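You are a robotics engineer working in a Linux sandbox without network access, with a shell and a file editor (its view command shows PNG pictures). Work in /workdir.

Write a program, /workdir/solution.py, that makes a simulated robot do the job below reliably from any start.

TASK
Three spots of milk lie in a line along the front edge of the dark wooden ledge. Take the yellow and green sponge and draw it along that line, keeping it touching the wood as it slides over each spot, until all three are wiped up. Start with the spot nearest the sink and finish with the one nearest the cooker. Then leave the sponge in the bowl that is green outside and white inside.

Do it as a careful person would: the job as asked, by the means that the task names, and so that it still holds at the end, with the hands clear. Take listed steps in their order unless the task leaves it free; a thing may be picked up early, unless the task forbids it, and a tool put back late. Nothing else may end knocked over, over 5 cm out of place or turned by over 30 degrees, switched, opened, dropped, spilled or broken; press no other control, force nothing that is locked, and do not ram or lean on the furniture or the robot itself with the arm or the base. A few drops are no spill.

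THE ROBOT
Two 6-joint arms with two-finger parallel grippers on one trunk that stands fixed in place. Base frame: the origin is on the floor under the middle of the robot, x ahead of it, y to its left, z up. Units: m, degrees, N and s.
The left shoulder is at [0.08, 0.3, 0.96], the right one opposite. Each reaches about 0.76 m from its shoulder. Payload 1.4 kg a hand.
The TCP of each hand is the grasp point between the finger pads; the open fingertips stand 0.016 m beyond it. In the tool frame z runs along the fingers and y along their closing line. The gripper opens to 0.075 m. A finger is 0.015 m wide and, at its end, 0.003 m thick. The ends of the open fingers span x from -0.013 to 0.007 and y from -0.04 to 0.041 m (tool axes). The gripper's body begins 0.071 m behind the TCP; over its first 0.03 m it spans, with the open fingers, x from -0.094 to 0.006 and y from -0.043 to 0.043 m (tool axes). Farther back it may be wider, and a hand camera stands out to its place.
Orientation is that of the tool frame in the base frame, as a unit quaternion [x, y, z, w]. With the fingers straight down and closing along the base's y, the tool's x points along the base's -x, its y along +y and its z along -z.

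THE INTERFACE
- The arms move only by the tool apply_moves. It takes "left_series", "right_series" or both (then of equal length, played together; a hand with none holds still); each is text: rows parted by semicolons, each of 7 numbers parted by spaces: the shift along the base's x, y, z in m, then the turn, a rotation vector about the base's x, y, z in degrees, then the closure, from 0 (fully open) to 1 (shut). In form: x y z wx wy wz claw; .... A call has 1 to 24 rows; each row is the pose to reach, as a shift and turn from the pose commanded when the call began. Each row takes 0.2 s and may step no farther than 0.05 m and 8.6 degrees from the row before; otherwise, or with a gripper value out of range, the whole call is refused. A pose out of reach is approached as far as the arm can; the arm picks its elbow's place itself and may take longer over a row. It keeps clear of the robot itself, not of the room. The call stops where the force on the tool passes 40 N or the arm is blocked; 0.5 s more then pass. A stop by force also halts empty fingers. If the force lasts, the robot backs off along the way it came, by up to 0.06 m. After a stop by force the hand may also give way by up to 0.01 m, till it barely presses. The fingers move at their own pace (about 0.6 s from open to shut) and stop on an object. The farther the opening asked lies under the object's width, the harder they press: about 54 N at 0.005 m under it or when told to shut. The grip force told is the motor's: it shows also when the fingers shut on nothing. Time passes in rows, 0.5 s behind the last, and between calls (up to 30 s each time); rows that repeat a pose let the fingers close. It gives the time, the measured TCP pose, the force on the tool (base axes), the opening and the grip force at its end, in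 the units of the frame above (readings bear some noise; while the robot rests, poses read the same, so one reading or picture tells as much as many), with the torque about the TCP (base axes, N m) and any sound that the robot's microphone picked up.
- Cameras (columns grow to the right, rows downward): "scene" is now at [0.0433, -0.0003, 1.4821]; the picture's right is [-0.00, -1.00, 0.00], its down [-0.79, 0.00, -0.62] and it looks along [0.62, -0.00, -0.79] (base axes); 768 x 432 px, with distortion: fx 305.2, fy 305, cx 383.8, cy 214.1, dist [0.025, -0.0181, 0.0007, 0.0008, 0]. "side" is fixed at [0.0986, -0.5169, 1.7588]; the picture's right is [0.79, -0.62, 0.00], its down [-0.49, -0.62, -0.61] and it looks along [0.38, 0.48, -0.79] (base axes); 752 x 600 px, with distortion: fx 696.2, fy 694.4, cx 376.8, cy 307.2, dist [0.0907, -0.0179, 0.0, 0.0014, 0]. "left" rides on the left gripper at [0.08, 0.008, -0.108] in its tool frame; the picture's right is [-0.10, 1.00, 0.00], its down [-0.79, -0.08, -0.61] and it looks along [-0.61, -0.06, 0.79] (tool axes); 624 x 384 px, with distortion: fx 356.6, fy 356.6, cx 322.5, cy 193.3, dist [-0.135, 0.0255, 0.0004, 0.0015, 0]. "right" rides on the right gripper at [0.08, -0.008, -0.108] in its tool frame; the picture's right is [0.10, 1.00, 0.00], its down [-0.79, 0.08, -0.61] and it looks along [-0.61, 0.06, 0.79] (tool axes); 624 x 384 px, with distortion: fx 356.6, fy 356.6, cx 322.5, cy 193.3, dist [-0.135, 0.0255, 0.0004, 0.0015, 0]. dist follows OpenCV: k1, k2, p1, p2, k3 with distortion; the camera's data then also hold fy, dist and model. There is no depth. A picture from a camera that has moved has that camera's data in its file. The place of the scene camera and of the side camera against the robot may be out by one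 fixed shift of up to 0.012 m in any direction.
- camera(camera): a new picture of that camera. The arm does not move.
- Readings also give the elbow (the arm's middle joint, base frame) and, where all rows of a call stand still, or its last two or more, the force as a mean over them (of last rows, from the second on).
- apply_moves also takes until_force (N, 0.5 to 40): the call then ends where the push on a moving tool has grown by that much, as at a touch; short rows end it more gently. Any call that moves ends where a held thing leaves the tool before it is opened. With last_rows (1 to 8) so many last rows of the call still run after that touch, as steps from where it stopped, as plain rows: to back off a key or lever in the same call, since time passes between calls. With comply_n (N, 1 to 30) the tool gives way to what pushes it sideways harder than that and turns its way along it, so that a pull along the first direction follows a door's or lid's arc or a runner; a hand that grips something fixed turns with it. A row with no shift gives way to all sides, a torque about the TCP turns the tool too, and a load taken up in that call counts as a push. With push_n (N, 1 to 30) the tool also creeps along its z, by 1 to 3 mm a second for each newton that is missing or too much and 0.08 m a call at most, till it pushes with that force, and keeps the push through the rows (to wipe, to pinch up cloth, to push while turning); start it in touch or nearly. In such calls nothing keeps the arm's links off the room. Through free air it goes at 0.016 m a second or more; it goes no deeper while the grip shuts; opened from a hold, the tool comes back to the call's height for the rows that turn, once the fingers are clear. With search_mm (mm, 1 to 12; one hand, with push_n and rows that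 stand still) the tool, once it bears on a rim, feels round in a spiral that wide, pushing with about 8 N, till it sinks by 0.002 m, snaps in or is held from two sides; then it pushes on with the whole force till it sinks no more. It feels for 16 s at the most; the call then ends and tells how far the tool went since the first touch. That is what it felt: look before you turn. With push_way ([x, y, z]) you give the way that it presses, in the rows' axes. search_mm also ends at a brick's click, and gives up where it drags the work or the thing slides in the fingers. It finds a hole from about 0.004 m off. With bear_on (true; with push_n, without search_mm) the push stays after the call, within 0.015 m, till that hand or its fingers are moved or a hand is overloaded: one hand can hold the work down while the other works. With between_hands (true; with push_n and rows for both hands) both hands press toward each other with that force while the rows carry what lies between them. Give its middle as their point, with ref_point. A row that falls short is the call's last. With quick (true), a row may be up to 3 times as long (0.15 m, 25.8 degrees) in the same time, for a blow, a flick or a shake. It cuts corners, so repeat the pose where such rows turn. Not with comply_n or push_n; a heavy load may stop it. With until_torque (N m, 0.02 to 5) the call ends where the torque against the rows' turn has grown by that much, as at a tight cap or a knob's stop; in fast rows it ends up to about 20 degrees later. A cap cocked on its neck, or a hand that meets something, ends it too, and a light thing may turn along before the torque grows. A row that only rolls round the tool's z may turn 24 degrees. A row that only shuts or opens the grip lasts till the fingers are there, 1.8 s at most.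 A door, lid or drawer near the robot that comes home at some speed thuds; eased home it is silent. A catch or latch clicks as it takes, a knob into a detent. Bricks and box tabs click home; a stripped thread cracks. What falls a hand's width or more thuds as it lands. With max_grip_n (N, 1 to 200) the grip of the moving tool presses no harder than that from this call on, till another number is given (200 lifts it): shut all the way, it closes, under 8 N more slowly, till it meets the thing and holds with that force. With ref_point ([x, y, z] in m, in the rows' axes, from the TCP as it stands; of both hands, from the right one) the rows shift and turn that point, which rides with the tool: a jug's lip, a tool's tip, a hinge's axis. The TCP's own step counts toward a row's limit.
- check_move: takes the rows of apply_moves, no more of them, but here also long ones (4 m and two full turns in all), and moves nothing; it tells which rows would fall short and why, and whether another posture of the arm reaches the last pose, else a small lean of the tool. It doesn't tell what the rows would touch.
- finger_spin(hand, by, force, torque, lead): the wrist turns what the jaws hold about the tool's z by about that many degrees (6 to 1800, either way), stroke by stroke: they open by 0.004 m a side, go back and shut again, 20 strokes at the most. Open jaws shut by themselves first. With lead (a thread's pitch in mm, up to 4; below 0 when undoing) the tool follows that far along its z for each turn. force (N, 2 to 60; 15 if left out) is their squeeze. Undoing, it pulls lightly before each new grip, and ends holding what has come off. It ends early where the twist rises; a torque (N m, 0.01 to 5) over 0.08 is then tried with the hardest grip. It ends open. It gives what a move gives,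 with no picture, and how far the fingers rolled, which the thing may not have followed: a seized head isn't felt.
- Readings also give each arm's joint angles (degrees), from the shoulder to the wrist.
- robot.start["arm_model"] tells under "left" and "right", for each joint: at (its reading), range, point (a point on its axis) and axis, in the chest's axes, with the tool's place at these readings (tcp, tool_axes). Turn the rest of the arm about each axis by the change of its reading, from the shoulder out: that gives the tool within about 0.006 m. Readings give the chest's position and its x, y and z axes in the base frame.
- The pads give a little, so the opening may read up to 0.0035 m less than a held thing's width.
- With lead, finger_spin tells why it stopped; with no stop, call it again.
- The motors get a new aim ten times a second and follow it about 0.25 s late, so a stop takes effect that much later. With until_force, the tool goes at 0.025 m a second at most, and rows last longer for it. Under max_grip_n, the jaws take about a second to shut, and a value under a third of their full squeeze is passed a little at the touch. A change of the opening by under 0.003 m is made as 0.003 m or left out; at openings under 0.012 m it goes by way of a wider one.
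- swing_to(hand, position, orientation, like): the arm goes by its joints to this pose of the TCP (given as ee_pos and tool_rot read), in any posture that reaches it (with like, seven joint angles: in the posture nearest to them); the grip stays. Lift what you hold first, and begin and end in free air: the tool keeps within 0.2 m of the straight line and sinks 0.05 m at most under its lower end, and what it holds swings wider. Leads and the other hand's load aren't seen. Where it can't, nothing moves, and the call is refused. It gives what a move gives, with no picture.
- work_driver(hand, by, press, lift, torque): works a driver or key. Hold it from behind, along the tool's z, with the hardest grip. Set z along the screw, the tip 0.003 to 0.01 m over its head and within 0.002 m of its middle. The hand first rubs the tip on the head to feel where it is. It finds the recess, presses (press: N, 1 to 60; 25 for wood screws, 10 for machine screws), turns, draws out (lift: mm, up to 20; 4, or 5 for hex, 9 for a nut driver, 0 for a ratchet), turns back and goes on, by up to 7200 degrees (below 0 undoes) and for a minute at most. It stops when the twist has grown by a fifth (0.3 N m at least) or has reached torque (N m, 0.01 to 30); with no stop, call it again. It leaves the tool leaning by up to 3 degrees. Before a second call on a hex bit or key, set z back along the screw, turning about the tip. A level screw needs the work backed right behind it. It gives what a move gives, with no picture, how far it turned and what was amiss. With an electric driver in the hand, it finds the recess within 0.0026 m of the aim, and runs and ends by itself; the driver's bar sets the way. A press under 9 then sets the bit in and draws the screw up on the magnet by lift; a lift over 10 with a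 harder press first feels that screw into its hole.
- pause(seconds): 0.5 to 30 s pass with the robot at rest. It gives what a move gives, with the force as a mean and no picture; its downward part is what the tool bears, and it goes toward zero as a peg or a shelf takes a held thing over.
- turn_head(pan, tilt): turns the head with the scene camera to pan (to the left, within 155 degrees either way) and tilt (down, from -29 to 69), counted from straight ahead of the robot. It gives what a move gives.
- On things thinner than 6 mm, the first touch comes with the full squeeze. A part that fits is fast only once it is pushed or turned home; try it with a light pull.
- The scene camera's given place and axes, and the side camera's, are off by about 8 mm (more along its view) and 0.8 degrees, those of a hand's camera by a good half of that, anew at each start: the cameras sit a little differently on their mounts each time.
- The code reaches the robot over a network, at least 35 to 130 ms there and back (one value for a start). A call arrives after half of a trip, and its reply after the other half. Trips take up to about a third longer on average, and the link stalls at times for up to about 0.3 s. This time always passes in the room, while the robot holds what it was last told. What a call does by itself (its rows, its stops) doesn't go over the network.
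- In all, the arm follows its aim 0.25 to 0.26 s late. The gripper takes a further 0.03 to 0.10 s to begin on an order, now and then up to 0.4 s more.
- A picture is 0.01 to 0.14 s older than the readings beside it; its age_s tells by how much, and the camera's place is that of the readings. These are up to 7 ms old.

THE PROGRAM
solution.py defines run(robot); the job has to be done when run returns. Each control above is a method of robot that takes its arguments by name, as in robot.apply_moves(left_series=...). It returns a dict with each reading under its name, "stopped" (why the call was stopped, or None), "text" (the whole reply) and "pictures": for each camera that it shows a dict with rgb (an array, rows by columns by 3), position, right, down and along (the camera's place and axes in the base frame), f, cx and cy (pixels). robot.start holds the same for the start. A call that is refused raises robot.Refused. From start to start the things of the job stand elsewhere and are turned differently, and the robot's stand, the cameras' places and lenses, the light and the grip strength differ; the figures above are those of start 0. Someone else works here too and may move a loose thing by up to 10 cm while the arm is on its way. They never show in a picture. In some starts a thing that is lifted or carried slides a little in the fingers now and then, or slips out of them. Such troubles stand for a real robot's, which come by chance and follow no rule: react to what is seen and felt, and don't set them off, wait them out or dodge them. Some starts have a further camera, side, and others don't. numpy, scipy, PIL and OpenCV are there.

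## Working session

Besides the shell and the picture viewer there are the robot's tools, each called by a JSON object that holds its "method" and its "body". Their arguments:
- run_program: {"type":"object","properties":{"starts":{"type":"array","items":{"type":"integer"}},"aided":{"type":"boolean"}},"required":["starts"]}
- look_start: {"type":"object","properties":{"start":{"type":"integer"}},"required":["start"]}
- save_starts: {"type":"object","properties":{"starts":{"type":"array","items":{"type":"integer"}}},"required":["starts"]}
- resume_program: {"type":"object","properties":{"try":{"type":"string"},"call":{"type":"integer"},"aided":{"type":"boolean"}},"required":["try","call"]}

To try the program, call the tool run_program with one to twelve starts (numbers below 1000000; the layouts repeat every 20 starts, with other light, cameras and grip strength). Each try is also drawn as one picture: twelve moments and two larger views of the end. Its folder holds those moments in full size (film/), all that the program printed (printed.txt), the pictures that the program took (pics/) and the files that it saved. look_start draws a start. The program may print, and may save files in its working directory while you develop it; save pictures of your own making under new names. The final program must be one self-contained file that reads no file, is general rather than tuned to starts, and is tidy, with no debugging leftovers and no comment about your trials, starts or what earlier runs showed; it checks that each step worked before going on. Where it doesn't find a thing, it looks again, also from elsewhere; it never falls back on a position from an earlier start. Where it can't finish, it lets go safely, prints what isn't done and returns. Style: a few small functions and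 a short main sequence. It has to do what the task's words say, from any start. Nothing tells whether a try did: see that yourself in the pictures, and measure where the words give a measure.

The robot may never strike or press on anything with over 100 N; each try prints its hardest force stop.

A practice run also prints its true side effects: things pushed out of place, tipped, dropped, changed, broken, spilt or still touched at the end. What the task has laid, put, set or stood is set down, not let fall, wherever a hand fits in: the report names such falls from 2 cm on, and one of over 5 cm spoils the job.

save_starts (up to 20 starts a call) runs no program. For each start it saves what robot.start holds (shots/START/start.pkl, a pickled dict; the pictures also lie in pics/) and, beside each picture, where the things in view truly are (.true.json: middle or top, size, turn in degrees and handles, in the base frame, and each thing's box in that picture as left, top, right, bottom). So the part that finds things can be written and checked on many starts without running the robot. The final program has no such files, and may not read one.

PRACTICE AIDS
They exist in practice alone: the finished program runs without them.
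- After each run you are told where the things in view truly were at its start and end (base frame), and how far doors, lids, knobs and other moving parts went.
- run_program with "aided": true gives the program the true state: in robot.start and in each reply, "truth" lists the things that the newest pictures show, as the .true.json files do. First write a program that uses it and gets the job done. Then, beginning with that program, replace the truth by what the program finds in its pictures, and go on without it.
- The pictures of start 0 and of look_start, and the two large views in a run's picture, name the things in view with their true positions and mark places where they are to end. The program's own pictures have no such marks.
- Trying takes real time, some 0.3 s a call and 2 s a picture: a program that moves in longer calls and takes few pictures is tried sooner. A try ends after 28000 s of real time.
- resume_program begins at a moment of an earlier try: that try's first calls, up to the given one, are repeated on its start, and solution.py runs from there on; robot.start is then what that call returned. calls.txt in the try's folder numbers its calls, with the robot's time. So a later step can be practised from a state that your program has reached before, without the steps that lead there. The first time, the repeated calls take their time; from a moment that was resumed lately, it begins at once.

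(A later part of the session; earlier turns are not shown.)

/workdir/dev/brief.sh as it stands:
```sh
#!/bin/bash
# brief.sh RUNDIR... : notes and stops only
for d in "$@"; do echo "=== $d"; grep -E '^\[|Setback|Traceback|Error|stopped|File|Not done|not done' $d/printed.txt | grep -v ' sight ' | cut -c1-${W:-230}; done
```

```bash
cd /workdir; W=260 dev/brief.sh runs/006_start4 | head -60; ls runs/006_start4 runs/006_start4/film; ls runs/006_start4/pics | head -40
```

```text
=== runs/006_start4
[   6.8] scene sponge=Sponge(p=array([ 0.6426, -0.0999,  0.91  ]), yaw=73.64553551269648, rest=0) bowl=[ 0.632 -0.292  0.978] spots=[[0.54, 0.259], [0.541, 0.135], [0.539, 0.01]] milk=3
[   6.8] fetch left inf Held(ang=[-0. -0.  0.] p=[-0.004  0.     0.023] yaw=74 rest=0) 
[        carry (inf, left, Held(ang=[-0. -0.  0.] p=[-0.004  0.     0.023] yaw=74 rest=0), None, None) 
[        slide (4.014, right, Held(ang=[90. 52.  0.] p=[-0.     -0.0003  0.0294] yaw=-106 rest=0), [ 0.51 -0.1   0.91], -40.000)
[  21.9] pressed right pose=[ 0.6403 -0.097   0.9578] ang=[-16.2  53.6   0.9] lag=[-2.   2.8 18.4] F=[-9.4, -3.1, 0.7] w=0.055 gf=0.0
[  25.9] dragged right pose=[ 0.512  -0.0979  0.9365] ang=[49.6 51.9  0.1] lag=[ 2.2  2.3 -2.9] F=[5.7, 3.0, -0.4] w=0.055 gf=0.0
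[  34.6] scene sponge=Sponge(p=array([ 0.6063, -0.0965,  0.91  ]), yaw=-78.56429524141012, rest=90) bowl=[ 0.632 -0.292  0.978] spots=[[0.54, 0.259], [0.541, 0.135], [0.539, 0.01]] milk=3
[  34.6] fetch left inf Held(ang=[-0. -0.  0.] p=[-0.004  0.     0.023] yaw=-79 rest=90) 
[        carry (inf, left, Held(ang=[-0. -0.  0.] p=[-0.004  0.     0.023] yaw=-79 rest=90), None, None) 
[        slide (1.177, right, Held(ang=[90. 38.  0.] p=[0.     0.0037 0.0309] yaw=-79 rest=90), [ 0.51 -0.1   0.91], -40.000)
[  51.0] pressed right pose=[ 0.6232 -0.0919  0.9725] ang=[11.3 43.6  1.1] lag=[13.3  3.9 31.6] F=[-6.1, -2.1, 2.0] w=0.055 gf=0.7
[  54.3] dragged right pose=[ 0.5133 -0.0963  0.9358] ang=[49.8 37.5  0.3] lag=[ 0.9  0.9 -5.1] F=[7.8, 3.5, 1.0] w=0.055 gf=0.0
[  61.6] scene sponge=Sponge(p=array([ 0.6072, -0.0955,  0.91  ]), yaw=-76.49093930670222, rest=90) bowl=[ 0.632 -0.291  0.978] spots=[[0.54, 0.259], [0.541, 0.135], [0.539, 0.01]] milk=3
[  61.6] fetch left inf Held(ang=[-0. -0.  0.] p=[-0.004  0.     0.023] yaw=-76 rest=90) 
[        carry (inf, left, Held(ang=[-0. -0.  0.] p=[-0.004  0.     0.023] yaw=-76 rest=90), None, None) 
[        slide (1.179, right, Held(ang=[90. 38.  0.] p=[0.     0.0037 0.0309] yaw=-76 rest=90), [ 0.51 -0.1   0.91], -40.000)
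[  72.9] pressed right pose=[ 0.6177 -0.0912  0.9655] ang=[13.4 42.1  0.8] lag=[ 7.   3.4 24.5] F=[-6.7, -3.0, 1.3] w=0.055 gf=0.1
[  76.1] dragged right pose=[ 0.513  -0.096   0.9366] ang=[49.4 37.3  0.4] lag=[ 0.6  1.2 -4.4] F=[0.7, 1.6, 0.0] w=0.055 gf=0.1
[  83.4] scene sponge=Sponge(p=array([ 0.6088, -0.0949,  0.91  ]), yaw=-76.40431041257776, rest=90) bowl=[ 0.632 -0.292  0.978] spots=[[0.54, 0.259], [0.541, 0.135], [0.539, 0.01]] milk=3
[  83.4] fetch left inf Held(ang=[-0. -0.  0.] p=[-0.004  0.     0.023] yaw=-76 rest=90) 
[        carry (inf, left, Held(ang=[-0. -0.  0.] p=[-0.004  0.     0.023] yaw=-76 rest=90), None, None) 
[        slide (1.182, right, Held(ang=[90. 38.  0.] p=[0.     0.0037 0.0309] yaw=-76 rest=90), [ 0.51 -0.1   0.91], -40.000)
[  96.7] pressed right pose=[ 0.6145 -0.0919  0.957 ] ang=[13.6 40.3  0.5] lag=[ 2.   2.1 16.1] F=[-8.6, -2.6, 0.4] w=0.055 gf=0.0
[  99.9] dragged right pose=[ 0.513  -0.0961  0.935 ] ang=[49.8 37.2  0.3] lag=[ 0.6  1.1 -5.9] F=[2.4, 1.3, -0.4] w=0.055 gf=0.1
[ 107.2] scene sponge=Sponge(p=array([ 0.6228, -0.0859,  0.91  ]), yaw=-70.00795289044939, rest=90) bowl=[ 0.632 -0.292  0.978] spots=[[0.54, 0.259], [0.541, 0.135], [0.539, 0.01]] milk=3
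[ 107.2] fetch left inf Held(ang=[-0. -0.  0.] p=[-0.004  0.     0.023] yaw=-70 rest=90) 
[        carry (inf, left, Held(ang=[-0. -0.  0.] p=[-0.004  0.     0.023] yaw=-70 rest=90), None, None) 
[        slide (1.225, right, Held(ang=[90. 38.  0.] p=[0.     0.0037 0.0309] yaw=-70 rest=90), [ 0.51 -0.1   0.91], -40.000)
[ 120.3] pressed right pose=[ 0.6349 -0.0807  0.9656] ang=[20.1 42.3  0.4] lag=[ 8.6  3.9 24.7] F=[-10.8, -3.9, -0.6] w=0.055 gf=0.0
[ 124.0] dragged right pose=[ 0.5142 -0.0959  0.9364] ang=[49.6 37.4  0.4] lag=[ 1.8  1.3 -4.5] F=[8.5, 3.7, 1.5] w=0.055 gf=0.1
[ 131.3] scene sponge=Sponge(p=array([ 0.6232, -0.0854,  0.91  ]), yaw=-67.47590849794695, rest=90) bowl=[ 0.632 -0.292  0.978] spots=[[0.54, 0.259], [0.541, 0.135], [0.539, 0.01]] milk=3
[ 131.3] fetch left inf Held(ang=[-0. -0.  0.] p=[-0.004  0.     0.023] yaw=-67 rest=90) 
[        carry (inf, left, Held(ang=[-0. -0.  0.] p=[-0.004  0.     0.023] yaw=-67 rest=90), None, None) 
[        slide (1.329, right, Held(ang=[90. 45.  0.] p=[0.     0.0016 0.0303] yaw=-67 rest=90), [ 0.51 -0.1   0.91], -40.000)
[ 145.8] pressed right pose=[ 0.6332 -0.0826  0.9668] ang=[22.5 49.5  0.1] lag=[ 8.5  2.2 26.5] F=[-5.2, -2.0, 2.2] w=0.055 gf=0.1
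[ 149.4] dragged right pose=[ 0.5131 -0.0974  0.936 ] ang=[49.7 44.5 -0. ] lag=[ 2.   1.4 -4.3] F=[6.1, 2.7, 0.1] w=0.055 gf=0.0
[ 157.9] scene sponge=Sponge(p=array([ 0.6254, -0.0828,  0.91  ]), yaw=-65.4096312602251, rest=90) bowl=[ 0.632 -0.292  0.978] spots=[[0.54, 0.259], [0.541, 0.135], [0.539, 0.01]] milk=3
[ 157.9] fetch left inf Held(ang=[-0. -0.  0.] p=[-0.004  0.     0.023] yaw=-65 rest=90) 
[        carry (inf, left, Held(ang=[-0. -0.  0.] p=[-0.004  0.     0.023] yaw=-65 rest=90), None, None) 
[        slide (1.310, right, Held(ang=[90. 38.  0.] p=[0.     0.0037 0.0309] yaw=-65 rest=90), [ 0.51 -0.1   0.91], -40.000)
[ 171.2] pressed right pose=[ 0.6415 -0.0763  0.9727] ang=[25.  43.9  0.1] lag=[12.7  5.  31.7] F=[-12.5, -5.0, -0.5] w=0.055 gf=0.1
[ 174.8] dragged right pose=[ 0.5132 -0.0977  0.9356] ang=[49.7 37.2  0.1] lag=[ 0.8 -0.5 -5.4] F=[3.2, 1.9, -0.6] w=0.055 gf=0.1
[ 182.1] scene sponge=Sponge(p=array([ 0.6263, -0.082 ,  0.91  ]), yaw=-64.22190020876536, rest=90) bowl=[ 0.632 -0.292  0.978] spots=[[0.54, 0.259], [0.541, 0.135], [0.539, 0.01]] milk=3
[ 182.1] fetch left inf Held(ang=[-0. -0.  0.] p=[-0.004  0.     0.023] yaw=-64 rest=90) 
[        carry (inf, left, Held(ang=[-0. -0.  0.] p=[-0.004  0.     0.023] yaw=-64 rest=90), None, None) 
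[        slide (1.336, right, Held(ang=[90. 45.  0.] p=[0.     0.0016 0.0303] yaw=-64 rest=90), [ 0.51 -0.1   0.91], -40.000)
[ 193.6] pressed right pose=[ 0.637  -0.0795  0.9664] ang=[25.8 49.5 -0.2] lag=[ 9.2  1.7 26.1] F=[-5.5, -2.4, 1.6] w=0.055 gf=0.0
[ 197.2] dragged right pose=[ 0.5114 -0.0987  0.9355] ang=[49.8 44.3  0.1] lag=[ 0.4  0.  -4.8] F=[5.3, 3.0, 0.2] w=0.055 gf=0.0
[ 204.7] scene sponge=Sponge(p=array([ 0.6281, -0.079 ,  0.91  ]), yaw=-62.70073355231377, rest=90) bowl=[ 0.632 -0.292  0.978] spots=[[0.54, 0.259], [0.541, 0.135], [0.539, 0.01]] milk=3
[ 204.7] fetch left inf Held(ang=[-0. -0.  0.] p=[-0.004  0.     0.023] yaw=-63 rest=90) 
[        carry (inf, left, Held(ang=[-0. -0.  0.] p=[-0.004  0.     0.023] yaw=-63 rest=90), None, None) 
[        slide (1.341, right, Held(ang=[90. 45.  0.] p=[0.     0.0016 0.0303] yaw=-63 rest=90), [ 0.51 -0.1   0.91], -40.000)
[ 216.0] pressed right pose=[ 0.6372 -0.0764  0.9659] ang=[27.8 49.3 -0.1] lag=[ 7.6  1.9 25.6] F=[-9.7, -3.6, 1.1] w=0.055 gf=0.1
[ 219.8] dragged right pose=[ 0.5113 -0.0979  0.9351] ang=[49.8 44.5  0.4] lag=[ 0.2  0.8 -5.2] F=[5.5, 3.1, 0.4] w=0.055 gf=0.1
[ 227.3] scene sponge=Sponge(p=array([ 0.6294, -0.0768,  0.91  ]), yaw=-61.607179575519815, rest=90) bowl=[ 0.632 -0.291  0.978] spots=[[0.54, 0.259], [0.541, 0.135], [0.539, 0.01]] milk=3
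[ 227.3] fetch left inf Held(ang=[-0. -0.  0.] p=[-0.004  0.     0.023] yaw=-62 rest=90) 
[        carry (inf, left, Held(ang=[-0. -0.  0.] p=[-0.004  0.     0.023] yaw=-62 rest=90), None, None) 
[        slide (1.344, right, Held(ang=[90. 45.  0.] p=[0.     0.0016 0.0303] yaw=-62 rest=90), [ 0.51 -0.1   0.91], -40.000)
[ 240.7] pressed right pose=[ 0.6392 -0.0751  0.966 ] ang=[28.9 49.2 -0.2] lag=[ 8.4  1.  25.7] F=[-6.8, -3.3, 2.0] w=0.055 gf=0.0
runs/006_start4:
calls.txt
film
film.png
log.pkl
pics
printed.txt
solution.py

runs/006_start4/film:
00_0s.png
01_26s.png
02_47s.png
03_69s.png
04_90s.png
05_117s.png
06_139s.png
07_167s.png
08_200s.png
09_251s.png
10_274s.png
11_297s.png
000_left.json
000_left.png
000_right.json
000_right.png
000_scene.json
000_scene.png
000_side.json
000_side.png
005_scene.json
005_scene.png
008_right.json
008_right.png
011_right.json
011_right.png
017_right.json
017_right.png
018_scene.json
018_scene.png
028_scene.json
028_scene.png
030_right.json
030_right.png
034_right.json
034_right.png
039_right.json
039_right.png
042_right.json
042_right.png
043_scene.json
043_scene.png
053_scene.json
053_scene.png
055_right.json
055_right.png
059_right.json
059_right.png
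060_scene.json
060_scene.png
070_scene.json
070_scene.png
```

```bash
cd /workdir; head -60 runs/006_start4/printed.txt | cut -c1-260
```

```text
         #1 l rows=10 t=3.4 p=[0.2489, 0.4794, 1.0194] ang=[30.3 19.7  0. ] F=[-0.7, -3.8, -3.9] w=0.075 gf=0.1  
         #2 r rows=7 t=5.4 p=[0.2682, -0.4007, 1.0159] ang=[-10.2  19.5   0.1] F=[-0.3, 1.3, -3.4] w=0.075 gf=0.0  
         #4 pic 0 scene sponge [0.631, -0.108, 0.926] yaw 74 top 0.942 bowl [0.619, -0.294, 0.944]
[   6.8] scene sponge=Sponge(p=array([ 0.6426, -0.0999,  0.91  ]), yaw=73.64553551269648, rest=0) bowl=[ 0.632 -0.292  0.978] spots=[[0.54, 0.259], [0.541, 0.135], [0.539, 0.01]] milk=3
[   6.8] fetch left inf Held(ang=[-0. -0.  0.] p=[-0.004  0.     0.023] yaw=74 rest=0) 
[        carry (inf, left, Held(ang=[-0. -0.  0.] p=[-0.004  0.     0.023] yaw=74 rest=0), None, None) 
[        slide (4.014, right, Held(ang=[90. 52.  0.] p=[-0.     -0.0003  0.0294] yaw=-106 rest=0), [ 0.51 -0.1   0.91], -40.000)
         #5 r rows=15 t=12.0 p=[0.5711, -0.0991, 1.0018] ang=[-16.1  52.2   0.3] F=[-9.2, -6.2, -3.9] w=0.075 gf=0.1  
         #6 pic 1 right sponge [0.631, -0.108, 0.926] yaw 74 top 0.942 bowl [0.619, -0.294, 0.944]
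[  12.0] sight offset [-1.  -6.6  2.5] twist [-2.4  1.   0.2] share 0.921 right pose=[ 0.5721 -0.0925  0.9993] ang=[-15.9  51.9  -2.2] lag=[-1.6 -0.5  3.4] F=[-9.2, -6.2, -3.9] w=0.075 gf=0.1
         #7 r rows=3 t=13.4 p=[0.5955, -0.0937, 0.9788] ang=[-16.4  52.4   2.1] F=[-6.3, -3.3, -2.0] w=0.075 gf=0.0  
         #8 r rows=2 t=14.3 p=[0.5991, -0.0936, 0.9751] ang=[-16.5  52.4   2. ] F=[-6.1, -2.4, -2.0] w=0.075 gf=0.0  
         #9 pic 2 right sponge [0.631, -0.108, 0.926] yaw 74 top 0.942 bowl [0.619, -0.294, 0.944]
[  14.3] sight offset [-2.2 -9.   3.4] twist [-2.6  0.8  0.3] share 0.864 right pose=[ 0.6013 -0.0846  0.9717] ang=[-16.1  52.4  -0.7] lag=[-3.9  1.   1.7] F=[-6.1, -2.4, -2.0] w=0.075 gf=0.0
         #10 r rows=1 t=15.3 p=[0.5981, -0.0942, 0.973] ang=[-16.5  52.    1.9] F=[4.3, 3.3, 1.4] w=0.075 gf=0.0  
         #11 r rows=2 t=16.3 p=[0.5988, -0.0963, 0.9726] ang=[-16.6  52.    2. ] F=[3.2, 3.0, 0.2] w=0.075 gf=0.0  
         #12 r rows=2 t=17.3 p=[0.5977, -0.0975, 0.9721] ang=[-16.6  51.6   1.6] F=[-0.3, 1.2, -1.7] w=0.075 gf=0.0  
         #13 r rows=2 t=18.3 p=[0.5991, -0.0969, 0.9812] ang=[-16.6  52.    2. ] F=[0.8, 0.9, -0.9] w=0.075 gf=0.1  
         #14 pic 3 right sponge [0.631, -0.108, 0.926] yaw 74 top 0.942 bowl [0.619, -0.294, 0.944]
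[  18.3] sight offset [-1.2 -8.9  3.8] twist [-2.5  0.8  0.5] share 0.971 right pose=[ 0.6003 -0.088   0.9774] ang=[-16.1  51.9  -0.7] lag=[ 0.1  1.1 -6.2] F=[0.8, 0.9, -0.9] w=0.075 gf=0.1
         #15 pic 4 scene sponge [0.631, -0.108, 0.926] yaw 74 top 0.942 bowl [0.619, -0.294, 0.944]
         #16 r rows=1 t=19.7 p=[0.5991, -0.097, 0.9813] ang=[-16.6  52.    2. ] F=[2.4, 2.5, 0.4] w=0.055 gf=0.1  
         #17 r rows=8 t=21.9 p=[0.6391, -0.1059, 0.9616] ang=[-16.7  53.7   3.6] F=[-9.4, -3.1, 0.7] w=0.055 gf=0.0  
[  21.9] pressed right pose=[ 0.6403 -0.097   0.9578] ang=[-16.2  53.6   0.9] lag=[-2.   2.8 18.4] F=[-9.4, -3.1, 0.7] w=0.055 gf=0.0
         #18 r rows=17 t=25.9 p=[0.5108, -0.1068, 0.9403] ang=[49.2 54.4  1.1] F=[5.7, 3.0, -0.4] w=0.055 gf=0.0  
[  25.9] dragged right pose=[ 0.512  -0.0979  0.9365] ang=[49.6 51.9  0.1] lag=[ 2.2  2.3 -2.9] F=[5.7, 3.0, -0.4] w=0.055 gf=0.0
         #19 r rows=1 t=27.7 p=[0.5105, -0.106, 0.9396] ang=[49.2 54.3  1.2] F=[0.9, 0.2, 0.3] w=0.075 gf=0.0  
         #20 r rows=7 t=29.7 p=[0.4575, -0.1479, 1.0039] ang=[49.1 54.2  1. ] F=[3.7, 1.6, 1.7] w=0.075 gf=0.0  
         #21 r rows=16 t=33.5 p=[0.2686, -0.4069, 1.0216] ang=[-10.4  20.4   3.1] F=[-0.1, 3.0, -1.9] w=0.075 gf=0.1  
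         #23 pic 5 scene sponge [0.594, -0.105, 0.943] yaw -81 top 0.975 bowl [0.619, -0.294, 0.944]
[  34.6] scene sponge=Sponge(p=array([ 0.6063, -0.0965,  0.91  ]), yaw=-78.56429524141012, rest=90) bowl=[ 0.632 -0.292  0.978] spots=[[0.54, 0.259], [0.541, 0.135], [0.539, 0.01]] milk=3
[  34.6] fetch left inf Held(ang=[-0. -0.  0.] p=[-0.004  0.     0.023] yaw=-79 rest=90) 
[        carry (inf, left, Held(ang=[-0. -0.  0.] p=[-0.004  0.     0.023] yaw=-79 rest=90), None, None) 
[        slide (1.177, right, Held(ang=[90. 38.  0.] p=[0.     0.0037 0.0309] yaw=-79 rest=90), [ 0.51 -0.1   0.91], -40.000)
         #24 r rows=15 t=39.4 p=[0.5303, -0.1275, 1.0384] ang=[11.5 39.8  2.3] F=[-8.8, -4.2, -5.9] w=0.075 gf=0.0  
         #25 pic 6 right sponge [0.594, -0.105, 0.943] yaw -81 top 0.975 bowl [0.619, -0.294, 0.944]
[  39.4] sight offset [-8.2  1.8 -5.4] twist [-2.   4.   4.4] share 0.979 right pose=[ 0.5385 -0.1293  1.0438] ang=[15.7 35.5  1.4] lag=[-0.6 -1.9  3.7] F=[-8.8, -4.2, -5.9] w=0.075 gf=0.0
         #26 r rows=4 t=41.0 p=[0.551, -0.1066, 1.0066] ang=[ 7.5 42.7  1.5] F=[2.4, 0.0, 3.7] w=0.075 gf=0.1  
         #27 r rows=2 t=42.0 p=[0.5511, -0.1036, 1.0027] ang=[ 7.5 42.8  1.6] F=[0.9, -0.7, 1.0] w=0.075 gf=0.1  
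         #28 pic 7 right sponge [0.594, -0.105, 0.943] yaw -81 top 0.975 bowl [0.619, -0.294, 0.944]
[  42.0] sight offset [-6.7 -0.3 -1.9] twist [-2.4  4.   4. ] share 0.914 right pose=[ 0.5578 -0.1033  1.0046] ang=[11.5 38.4 -0.1] lag=[-1.5 -1.7  7.3] F=[0.9, -0.7, 1.0] w=0.075 gf=0.1
         #29 r rows=1 t=42.9 p=[0.5504, -0.1061, 1.0034] ang=[ 7.7 42.4  1.7] F=[-2.3, -0.3, -0.9] w=0.075 gf=0.1  
         #30 r rows=2 t=43.9 p=[0.5538, -0.1062, 1.0083] ang=[ 7.5 42.9  1.9] F=[-5.9, -2.6, -2.6] w=0.075 gf=0.0  
         #31 r rows=2 t=44.9 p=[0.5539, -0.1061, 1.0083] ang=[ 7.4 43.   1.8] F=[-1.6, 0.5, 0.3] w=0.075 gf=0.0  
         #32 r rows=2 t=45.9 p=[0.5545, -0.106, 1.0053] ang=[ 7.4 43.   1.8] F=[0.7, 0.7, 1.6] w=0.075 gf=0.1  
         #33 pic 8 right sponge [0.594, -0.105, 0.943] yaw -81 top 0.975 bowl [0.619, -0.294, 0.944]
[  45.9] sight offset [-5.9 -3.1 -1.6] twist [-2.3  3.9  4.2] share 0.921 right pose=[ 0.5604 -0.1029  1.0069] ang=[11.4 38.8  0.1] lag=[-0.6  0.4  8. ] F=[0.7, 0.7, 1.6] w=0.075 gf=0.1
         #34 r rows=1 t=46.9 p=[0.5538, -0.1089, 1.0044] ang=[ 7.3 42.5  1.7] F=[-8.3, -2.5, -3.9] w=0.075 gf=0.1  
         #35 pic 9 right sponge [0.594, -0.105, 0.943] yaw -81 top 0.975 bowl [0.619, -0.294, 0.944]
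[  46.9] sight offset [-5.7 -2.5 -1.5] twist [-2.3  4.   4.3] share 0.914 right pose=[ 0.5595 -0.1064  1.0059] ang=[11.6 38.2  0.1] lag=[-0.4  0.   0.1] F=[-8.3, -2.5, -3.9] w=0.075 gf=0.1
         #36 pic 10 scene sponge [0.594, -0.105, 0.943] yaw -81 top 0.975 bowl [0.619, -0.294, 0.944]
         #37 r rows=1 t=48.2 p=[0.5526, -0.1094, 1.0052] ang=[ 7.3 42.3  1.6] F=[-4.6, -2.3, -2.7] w=0.055 gf=0.0  
         #38 r rows=11 t=51.0 p=[0.6175, -0.0944, 0.971] ang=[ 7.1 48.   2.7] F=[-6.1, -2.1, 2.0] w=0.055 gf=0.7  
[  51.0] pressed right pose=[ 0.6232 -0.0919  0.9725] ang=[11.3 43.6  1.1] lag=[13.3  3.9 31.6] F=[-6.1, -2.1, 2.0] w=0.055 gf=0.7
         #39 r rows=13 t=54.3 p=[0.5076, -0.0988, 0.9343] ang=[45.5 41.9 -1.1] F=[7.8, 3.5, 1.0] w=0.055 gf=0.0  
[  54.3] dragged right pose=[ 0.5133 -0.0963  0.9358] ang=[49.8 37.5  0.3] lag=[ 0.9  0.9 -5.1] F=[7.8, 3.5, 1.0] w=0.055 gf=0.0
         #40 r rows=1 t=55.2 p=[0.5078, -0.0991, 0.9339] ang=[45.7 41.9 -1.3] F=[3.6, 2.5, -0.9] w=0.075 gf=0.0  
         #41 r rows=6 t=57.1 p=[0.4676, -0.1286, 0.9969] ang=[45.3 42.  -1.5] F=[7.3, 2.7, 2.2] w=0.075 gf=0.0  
         #42 r rows=14 t=60.5 p=[0.2634, -0.4033, 1.0169] ang=[-14.2  23.5   3. ] F=[0.5, 1.4, 0.7] w=0.075 gf=0.1  
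         #44 pic 11 scene sponge [0.595, -0.104, 0.943] yaw -81 top 0.975 bowl [0.619, -0.294, 0.944]
```

View /workdir/runs/006_start4/film.png

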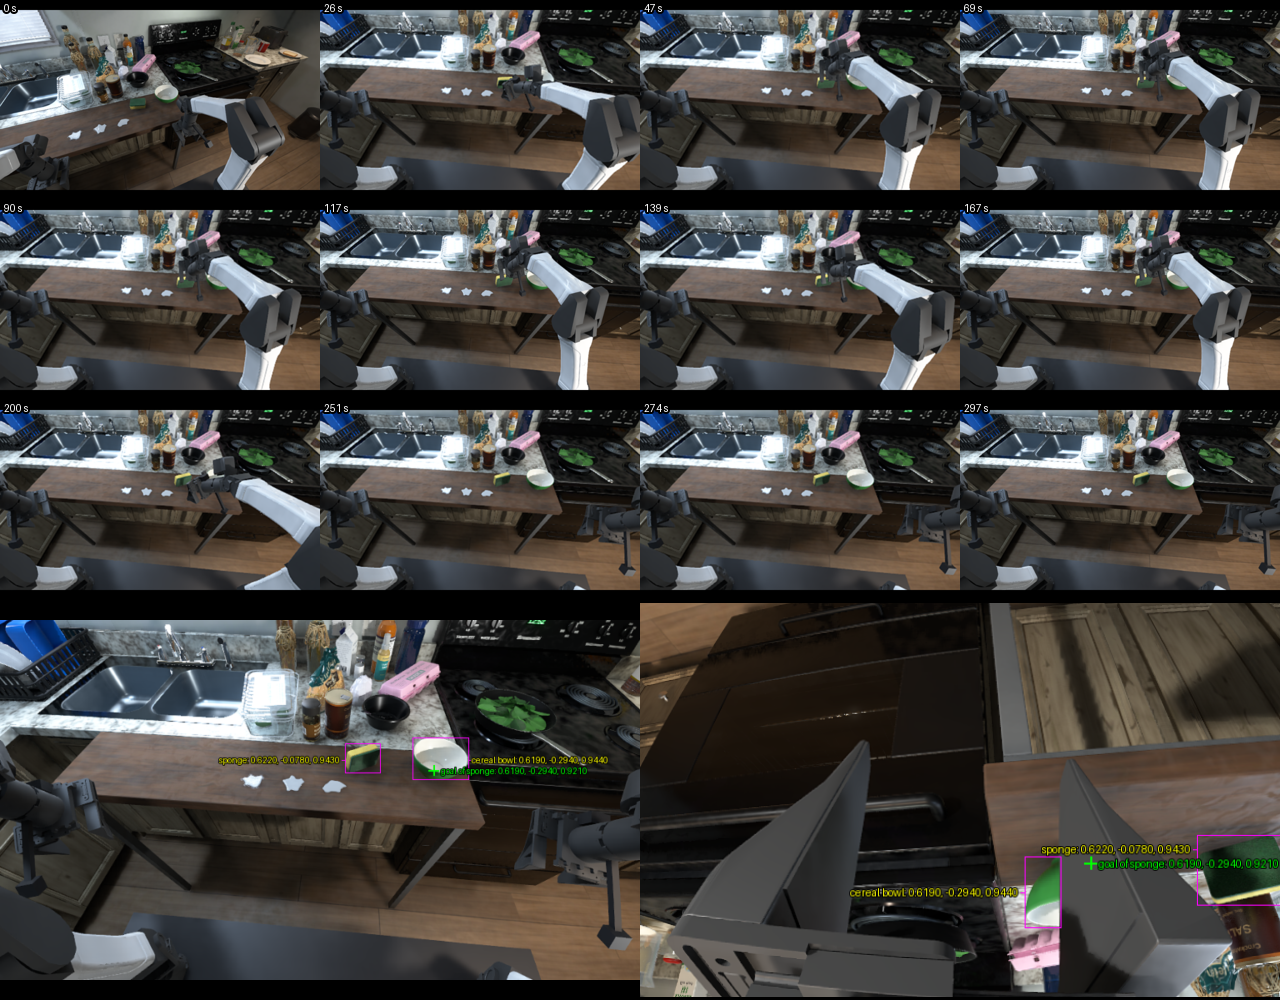

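View /workdir/runs/006_start4/film/01_26s.png

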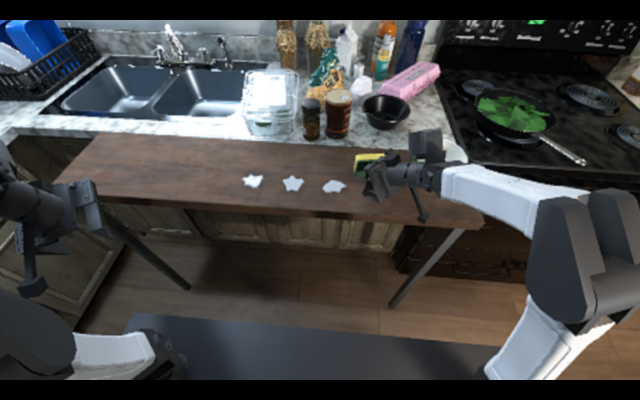

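```bash
cd /workdir; for s in 7 8 10; do W=200 dev/brief.sh runs/006_start$s | grep -vE 'stroke|align|^\[        (carry|slide)|depth|lane' ; done
```

```text
=== runs/006_start7
[   6.8] scene sponge=Sponge(p=array([0.565 , 0.0115, 0.91  ]), yaw=66.42028912312753, rest=0) bowl=[ 0.558 -0.182  0.978] spots=[[0.473, 0.35], [0.472, 0.228], [0.467, 0.102]] milk=3
[   6.8] fetch left inf Held(ang=[-0. -0.  0.] p=[-0.004  0.     0.023] yaw=66 rest=0) 
[  19.9] pressed left pose=[0.5645 0.0087 0.9585] ang=[-24.1  46.5  -0. ] lag=[-2.  -2.1 18.3] F=[-8.1, 4.1, 2.5] w=0.0549 gf=0.0
[  22.7] dragged left pose=[ 0.5021 -0.0068  0.9604] ang=[-89.9  47.3   4.7] lag=[11.4 -5.1 20.2] F=[-0.4, 0.0, 1.6] w=0.0549 gf=0.1
[  33.2] scene sponge=Sponge(p=array([ 0.5169, -0.0279,  0.91  ]), yaw=2.732827842196746, rest=0) bowl=[ 0.556 -0.181  0.978] spots=[[0.473, 0.35], [0.472, 0.228], [0.467, 0.102]] milk=3
[  33.2] fetch left 1.082 Held(ang=[-0. 45.  0.] p=[-0.004   0.      0.0233] yaw=3 rest=0) 
[  62.1] scene sponge=Sponge(p=array([ 0.466 , -0.0188,  0.91  ]), yaw=160.0513211919303, rest=0) bowl=[ 0.557 -0.182  0.978] spots=[[0.473, 0.35], [0.472, 0.228], [0.467, 0.102]] milk=3
[  62.1] fetch left 0.033 Held(ang=[-0. 30.  0.] p=[-0.004   0.      0.0244] yaw=-20 rest=0) 
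[ 111.6] hand over 0.733 [0.4407 0.06   0.91  ] 0.000
[ 123.4] scene sponge=Sponge(p=array([0.4368, 0.06  , 0.91  ]), yaw=-0.416998370320226, rest=0) bowl=[ 0.558 -0.183  0.978] spots=[[0.473, 0.35], [0.472, 0.228], [0.467, 0.102]] milk=0
[ 123.4] fetch right 0.681 Held(ang=[-0. 38.  0.] p=[-0.004   0.      0.0239] yaw=-0 rest=0) 
[ 144.3] bowl over [ 0.556 -0.185  0.978] [ 0.558 -0.183  0.978] [13.2213  0.    ] 0.514
[ 148.8] down right pose=[ 0.5536 -0.1844  0.9602] ang=[13.  37.9 -0.1] lag=[1.5 1.5 0.3] F=[6.2, 1.7, 3.5] w=0.0424 gf=7.1
[ 155.4] scene sponge=None bowl=[ 0.552 -0.183  0.978] spots=[[0.473, 0.35], [0.472, 0.228], [0.467, 0.102]] milk=0
=== runs/006_start8
[   6.6] scene sponge=Sponge(p=array([ 0.5072, -0.0995,  0.91  ]), yaw=-2.3632801222875592, rest=0) bowl=[ 0.641 -0.247  0.978] spots=[[0.531, 0.297], [0.53, 0.174], [0.525, 0.05]] milk=3
[   6.6] fetch left 1.744 Held(ang=[-0. 45. -5.] p=[-0.004   0.      0.0252] yaw=-2 rest=0) 
[  35.3] scene sponge=Sponge(p=array([ 0.5009, -0.0758,  0.91  ]), yaw=150.34148129766695, rest=0) bowl=[ 0.642 -0.248  0.978] spots=[[0.531, 0.297], [0.53, 0.174], [0.525, 0.05]] milk=3
[  35.3] fetch left 0.169 Held(ang=[-0. 38.  0.] p=[-0.004   0.      0.0239] yaw=-30 rest=0) 
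         #62 l rows=10 t=77.7 p=[0.5449, 0.3788, 0.9266] ang=[-18.1  37.    2.8] F=[-1.2, 0.6, 0.3] w=0.0413 gf=8.3 stopped in row 4 (left hand): the held thing left the tool; the commanded pose is no
Setback: stopped in row 4 (left hand): the held thing left the tool; the commanded pose is now the measured one
[  96.5] scene sponge=Sponge(p=array([ 0.492 , -0.0758,  0.91  ]), yaw=150.36573979843467, rest=0) bowl=[ 0.642 -0.248  0.978] spots=[[0.531, 0.297], [0.53, 0.174], [0.525, 0.05]] milk=3
[  96.5] fetch left 0.385 Held(ang=[-0. 38.  0.] p=[-0.004   0.      0.0239] yaw=-30 rest=0) 
         #87 l rows=1 t=112.7 p=[0.5085, -0.0752, 0.9288] ang=[-30.2  36.9  -1.6] F=[0.4, -0.5, -0.2] w=0.0394 gf=8.8 stopped in row 1 (left hand): the held thing left the tool; the commanded pose is 
[ 151.6] hand over 2.120 [ 0.4987 -0.      0.91  ] 0.000
[ 164.9] scene sponge=Sponge(p=array([0.4959, 0.0024, 0.91  ]), yaw=0.18519720064974554, rest=0) bowl=[ 0.642 -0.248  0.978] spots=[[0.531, 0.297], [0.53, 0.174], [0.525, 0.05]] milk=0
[ 164.9] fetch right 1.947 Held(ang=[-0. 38.  0.] p=[-0.004   0.      0.0239] yaw=0 rest=0) 
         #137 r rows=1 t=179.4 p=[0.5094, 0.0046, 0.9313] ang=[-0.1 36.8 -1.2] F=[-0.3, -0.6, 0.9] w=0.0394 gf=9.2 stopped in row 1 (right hand): the held thing left the tool; the commanded pose is no
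[ 190.6] bowl over [ 0.64  -0.246  0.978] [ 0.642 -0.248  0.978] [ 5.1048 15.    ] 1.780
[ 194.4] down right pose=[ 0.6369 -0.2471  0.9599] ang=[ 4.9 53.1 -0.1] lag=[ 2.4 -0.6  1.2] F=[6.2, 1.4, 2.7] w=0.0394 gf=8.4
[ 202.3] scene sponge=None bowl=[ 0.64  -0.248  0.978] spots=[[0.531, 0.297], [0.53, 0.174], [0.525, 0.05]] milk=0
=== runs/006_start10
[   6.5] scene sponge=Sponge(p=array([ 0.5152, -0.018 ,  0.91  ]), yaw=-3.9403661781365447, rest=0) bowl=[ 0.693 -0.098  0.978] spots=[[0.554, 0.363], [0.556, 0.24], [0.553, 0.117]] milk=3
[   6.5] fetch left 0.167 Held(ang=[-0. 38.  0.] p=[-0.004   0.      0.0239] yaw=-4 rest=0) 
Setback: the sponge did not meet the wood
[  60.8] scene sponge=Sponge(p=array([ 0.5088, -0.0089,  0.91  ]), yaw=174.70659812770876, rest=0) bowl=[ 0.693 -0.099  0.978] spots=[[0.554, 0.363], [0.556, 0.24], [0.553, 0.117]] milk=3
[  60.8] fetch left 0.095 Held(ang=[-0. 30.  0.] p=[-0.004   0.      0.0244] yaw=-5 rest=0) 
[ 109.8] hand over 3.332 [0.5243 0.08   0.91  ] 10.000
[ 122.6] scene sponge=Sponge(p=array([0.5142, 0.0723, 0.91  ]), yaw=7.047834931569697, rest=0) bowl=[ 0.693 -0.099  0.978] spots=[[0.554, 0.363], [0.556, 0.24], [0.553, 0.117]] milk=0
[ 122.6] fetch right 3.276 Held(ang=[-0. 45.  0.] p=[-0.004   0.      0.0233] yaw=7 rest=0) 
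[ 145.5] bowl over [ 0.69  -0.099  0.978] [ 0.693 -0.099  0.978] [17.6191 10.    ] 1.985
[ 152.5] down right pose=[ 0.6883 -0.1003  0.9631] ang=[17.2 55.5  0.1] lag=[3.  0.2 4.7] F=[8.9, 3.4, 2.4] w=0.0422 gf=6.8
[ 160.2] scene sponge=None bowl=[ 0.687 -0.095  0.978] spots=[[0.554, 0.363], [0.556, 0.24], [0.553, 0.117]] milk=0
```

```bash
cd /workdir; for d in runs/00[456]*; do echo "== $d"; grep ' pic ' $d/printed.txt | grep -o 'bowl \[.*\]' | uniq | tr '\n' ' '; echo; grep ' pic ' $d/printed.txt | grep -o 'sponge \[[^]]*\] yaw [-0-9]*' | uniq | head -3| tr '\n' ' '; echo; grep -c Setback $d/printed.txt; done
```

```text
== runs/004_start2
bowl [0.497, -0.203, 0.944] 
sponge [0.441, -0.038, 0.926] yaw 6 sponge [0.481, 0.403, 0.942] yaw 0 sponge [0.473, 0.047, 0.926] yaw 30 
2
== runs/005_start1
bowl [0.51, -0.236, 0.944] 
sponge [0.559, -0.03, 0.926] yaw 84 sponge [0.579, -0.028, 0.926] yaw 84 sponge [0.563, 0.016, 0.926] yaw -43 
11
== runs/005_start11
bowl [0.548, -0.305, 0.944] 
sponge [0.539, -0.12, 0.926] yaw -69 sponge [0.517, -0.1, 0.944] yaw -71 sponge [0.461, 0.316, 0.943] yaw 0 
0
== runs/005_start18
bowl [0.678, -0.261, 0.944] bowl [0.678, -0.262, 0.944] 
sponge [0.51, -0.151, 0.926] yaw -76 sponge [0.509, -0.151, 0.926] yaw -76 sponge [0.48, -0.129, 0.928] yaw -77 
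0
== runs/005_start4
bowl [0.619, -0.294, 0.944] 
sponge [0.631, -0.108, 0.926] yaw 74 sponge [0.631, -0.108, 0.926] yaw 75 sponge [0.639, -0.11, 0.933] yaw 75 
4
== runs/006_start0
bowl [0.54, -0.319, 0.944] 
sponge [0.447, -0.117, 0.926] yaw 65 sponge [0.446, -0.105, 0.926] yaw -25 sponge [0.477, 0.318, 0.94] yaw -12 
0
== runs/006_start1
bowl [0.51, -0.236, 0.944] 
sponge [0.559, -0.03, 0.926] yaw 84 sponge [0.536, -0.006, 0.926] yaw -51 sponge [0.476, 0.435, 0.938] yaw 1 
0
== runs/006_start10
bowl [0.668, -0.113, 0.944] bowl [0.667, -0.113, 0.944] 
sponge [0.495, -0.034, 0.926] yaw -4 sponge [0.534, 0.423, 0.949] yaw -1 sponge [0.488, -0.025, 0.926] yaw -5 
1
== runs/006_start3
bowl [0.456, -0.15, 0.944] 
sponge [0.533, 0.037, 0.926] yaw -89 sponge [0.528, 0.019, 0.926] yaw 16 sponge [0.431, 0.43, 0.938] yaw -1 
0
== runs/006_start4
bowl [0.619, -0.294, 0.944] 
sponge [0.631, -0.108, 0.926] yaw 74 sponge [0.594, -0.105, 0.943] yaw -81 sponge [0.595, -0.104, 0.943] yaw -81 
0
== runs/006_start5
bowl [0.52, -0.212, 0.944] 
sponge [0.503, -0.057, 0.926] yaw -7 sponge [0.488, 0.386, 0.943] yaw 0 sponge [0.493, 0.313, 0.926] yaw -1 
0
== runs/006_start6
bowl [0.462, -0.235, 0.944] 
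sponge [0.5, -0.06, 0.926] yaw 25 sponge [0.459, -0.053, 0.926] yaw -19 sponge [0.486, 0.38, 0.943] yaw -10 
0
== runs/006_start7
bowl [0.572, -0.18, 0.944] 
sponge [0.579, 0.012, 0.926] yaw 69 sponge [0.533, -0.027, 0.926] yaw 3 sponge [0.48, -0.019, 0.926] yaw -19 
0
== runs/006_start8
bowl [0.65, -0.242, 0.944] bowl [0.651, -0.244, 0.944] 
sponge [0.517, -0.097, 0.926] yaw -3 sponge [0.509, -0.075, 0.926] yaw -29 sponge [0.542, 0.393, 0.943] yaw -19 
1
== runs/006_start9
bowl [0.516, -0.178, 0.944] 
sponge [0.473, -0.028, 0.926] yaw -10 sponge [0.48, 0.433, 0.936] yaw 0 sponge [0.489, 0.376, 0.927] yaw 1 
0
```

```bash
cd /workdir; grep -n -B22 -A8 'Setback' runs/006_start8/printed.txt | cut -c1-220
```

```text
55-         #44 l rows=2 t=55.7 p=[0.4916, -0.0534, 0.9537] ang=[-29.4  34.5  -0.8] F=[2.6, -2.2, -0.1] w=0.041 gf=7.5  
56-         #45 l rows=2 t=56.7 p=[0.4915, -0.0529, 0.9576] ang=[-29.4  34.6  -0.8] F=[0.6, 1.1, -2.0] w=0.041 gf=7.8  
57-[  56.7] lane 0.060 10
58-         #46 l rows=5 t=58.4 p=[0.5943, 0.0148, 0.9642] ang=[-28.2  45.1  -0.9] F=[-10.1, 4.4, -2.4] w=0.041 gf=7.9  
59-         #47 l rows=18 t=62.6 p=[0.5458, 0.3907, 0.9607] ang=[-19.3  35.7  -0.3] F=[-1.3, -1.1, -0.9] w=0.041 gf=8.0  
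60-         #48 l rows=2 t=63.6 p=[0.5464, 0.3911, 0.9512] ang=[-19.3  35.9  -0.2] F=[1.2, 0.7, 2.8] w=0.041 gf=7.2  
61-         #49 l rows=2 t=64.6 p=[0.5471, 0.3926, 0.9445] ang=[-19.3  35.7  -0.2] F=[0.3, -0.9, 1.3] w=0.041 gf=7.3  
62-         #50 pic 9 scene sponge [0.542, 0.393, 0.943] yaw -19 top 0.961 bowl [0.65, -0.242, 0.944]
63-[  64.6] align [ 0.008  -0.0016  0.    ] believed [0.5335 0.3902 0.9424]
64-         #51 l rows=1 t=65.6 p=[0.5393, 0.3928, 0.9298] ang=[-19.4  34.9  -0.9] F=[7.1, 1.4, 1.3] w=0.041 gf=7.8  
65-         #52 l rows=2 t=66.6 p=[0.5372, 0.3933, 0.9307] ang=[-19.4  34.6  -1.1] F=[0.7, -0.7, -1.7] w=0.041 gf=7.8  
66-         #53 l rows=2 t=67.7 p=[0.5386, 0.3948, 0.9372] ang=[-19.4  34.9  -0.9] F=[0.5, -1.5, -1.4] w=0.041 gf=8.1  
67-         #54 l rows=2 t=68.7 p=[0.5389, 0.3949, 0.9371] ang=[-19.3  34.8  -0.8] F=[2.7, 0.5, 0.4] w=0.041 gf=8.1  
68-         #55 l rows=2 t=69.7 p=[0.5394, 0.3948, 0.9344] ang=[-19.3  35.   -0.7] F=[2.8, 0.9, 1.2] w=0.041 gf=7.6  
69-         #56 l rows=2 t=70.7 p=[0.5393, 0.3947, 0.9315] ang=[-19.4  35.1  -0.6] F=[5.1, 1.1, 1.9] w=0.041 gf=7.7  
70-         #57 l rows=2 t=71.7 p=[0.5399, 0.3949, 0.9288] ang=[-19.4  35.4  -0.6] F=[2.9, 0.6, 2.0] w=0.041 gf=7.7  
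71-         #58 l rows=2 t=72.8 p=[0.5407, 0.3952, 0.9276] ang=[-19.4  35.5  -0.5] F=[2.7, 1.2, 3.1] w=0.0413 gf=8.1  
72-         #59 l rows=2 t=73.8 p=[0.5412, 0.3954, 0.9257] ang=[-19.4  35.8  -0.2] F=[3.3, 0.9, 3.0] w=0.0413 gf=8.8  
73-         #60 l rows=2 t=74.8 p=[0.5413, 0.3954, 0.9253] ang=[-19.4  36.1  -0.2] F=[4.0, 1.2, 3.5] w=0.0413 gf=8.1  
74-         #61 l rows=2 t=75.8 p=[0.5417, 0.3946, 0.9248] ang=[-19.6  36.5  -0.6] F=[4.0, 0.9, 7.4] w=0.0413 gf=8.8  
75-[  75.8] depth 0.017 -20
76-         #62 l rows=10 t=77.7 p=[0.5449, 0.3788, 0.9266] ang=[-18.1  37.    2.8] F=[-1.2, 0.6, 0.3] w=0.0413 gf=8.3 stopped in row 4 (left hand): the held thing left the tool; the commanded pose is now the measured on
77:Setback: stopped in row 4 (left hand): the held thing left the tool; the commanded pose is now the measured one
78-         #63 l rows=17 t=81.7 p=[0.4831, -0.0536, 0.9616] ang=[-30.   36.1  -1.4] F=[-9.5, 10.4, -5.0] w=0.041 gf=7.8  
79-         #64 l rows=3 t=82.9 p=[0.5055, -0.0742, 0.9431] ang=[-29.9  36.2  -1.3] F=[-9.1, 8.0, -3.1] w=0.041 gf=8.1  
80-         #65 l rows=1 t=83.8 p=[0.5051, -0.0748, 0.9321] ang=[-29.9  35.8  -1.3] F=[-4.7, 5.1, -1.0] w=0.041 gf=8.0  
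81-         #66 l rows=2 t=84.8 p=[0.5074, -0.0736, 0.9291] ang=[-29.8  36.   -1.3] F=[3.7, -4.6, 3.1] w=0.0413 gf=8.2  
82-         #67 l rows=2 t=85.8 p=[0.5073, -0.073, 0.9286] ang=[-29.9  36.2  -1.5] F=[4.6, -4.7, 2.2] w=0.0413 gf=8.3  
83-         #68 l rows=1 t=87.2 p=[0.5067, -0.0735, 0.9283] ang=[-29.9  36.3  -1.5] F=[2.9, -3.2, 1.2] w=0.0749 gf=0.1  
84-         #69 l rows=6 t=89.1 p=[0.4645, -0.0434, 0.9872] ang=[-30.1  36.3  -1.8] F=[5.8, -4.5, 2.4] w=0.0749 gf=0.1  
85-         #70 l rows=20 t=93.7 p=[0.2587, 0.4801, 1.0144] ang=[30.3 18.4  1.5] F=[-1.7, -2.9, -2.6] w=0.0749 gf=0.2  
```

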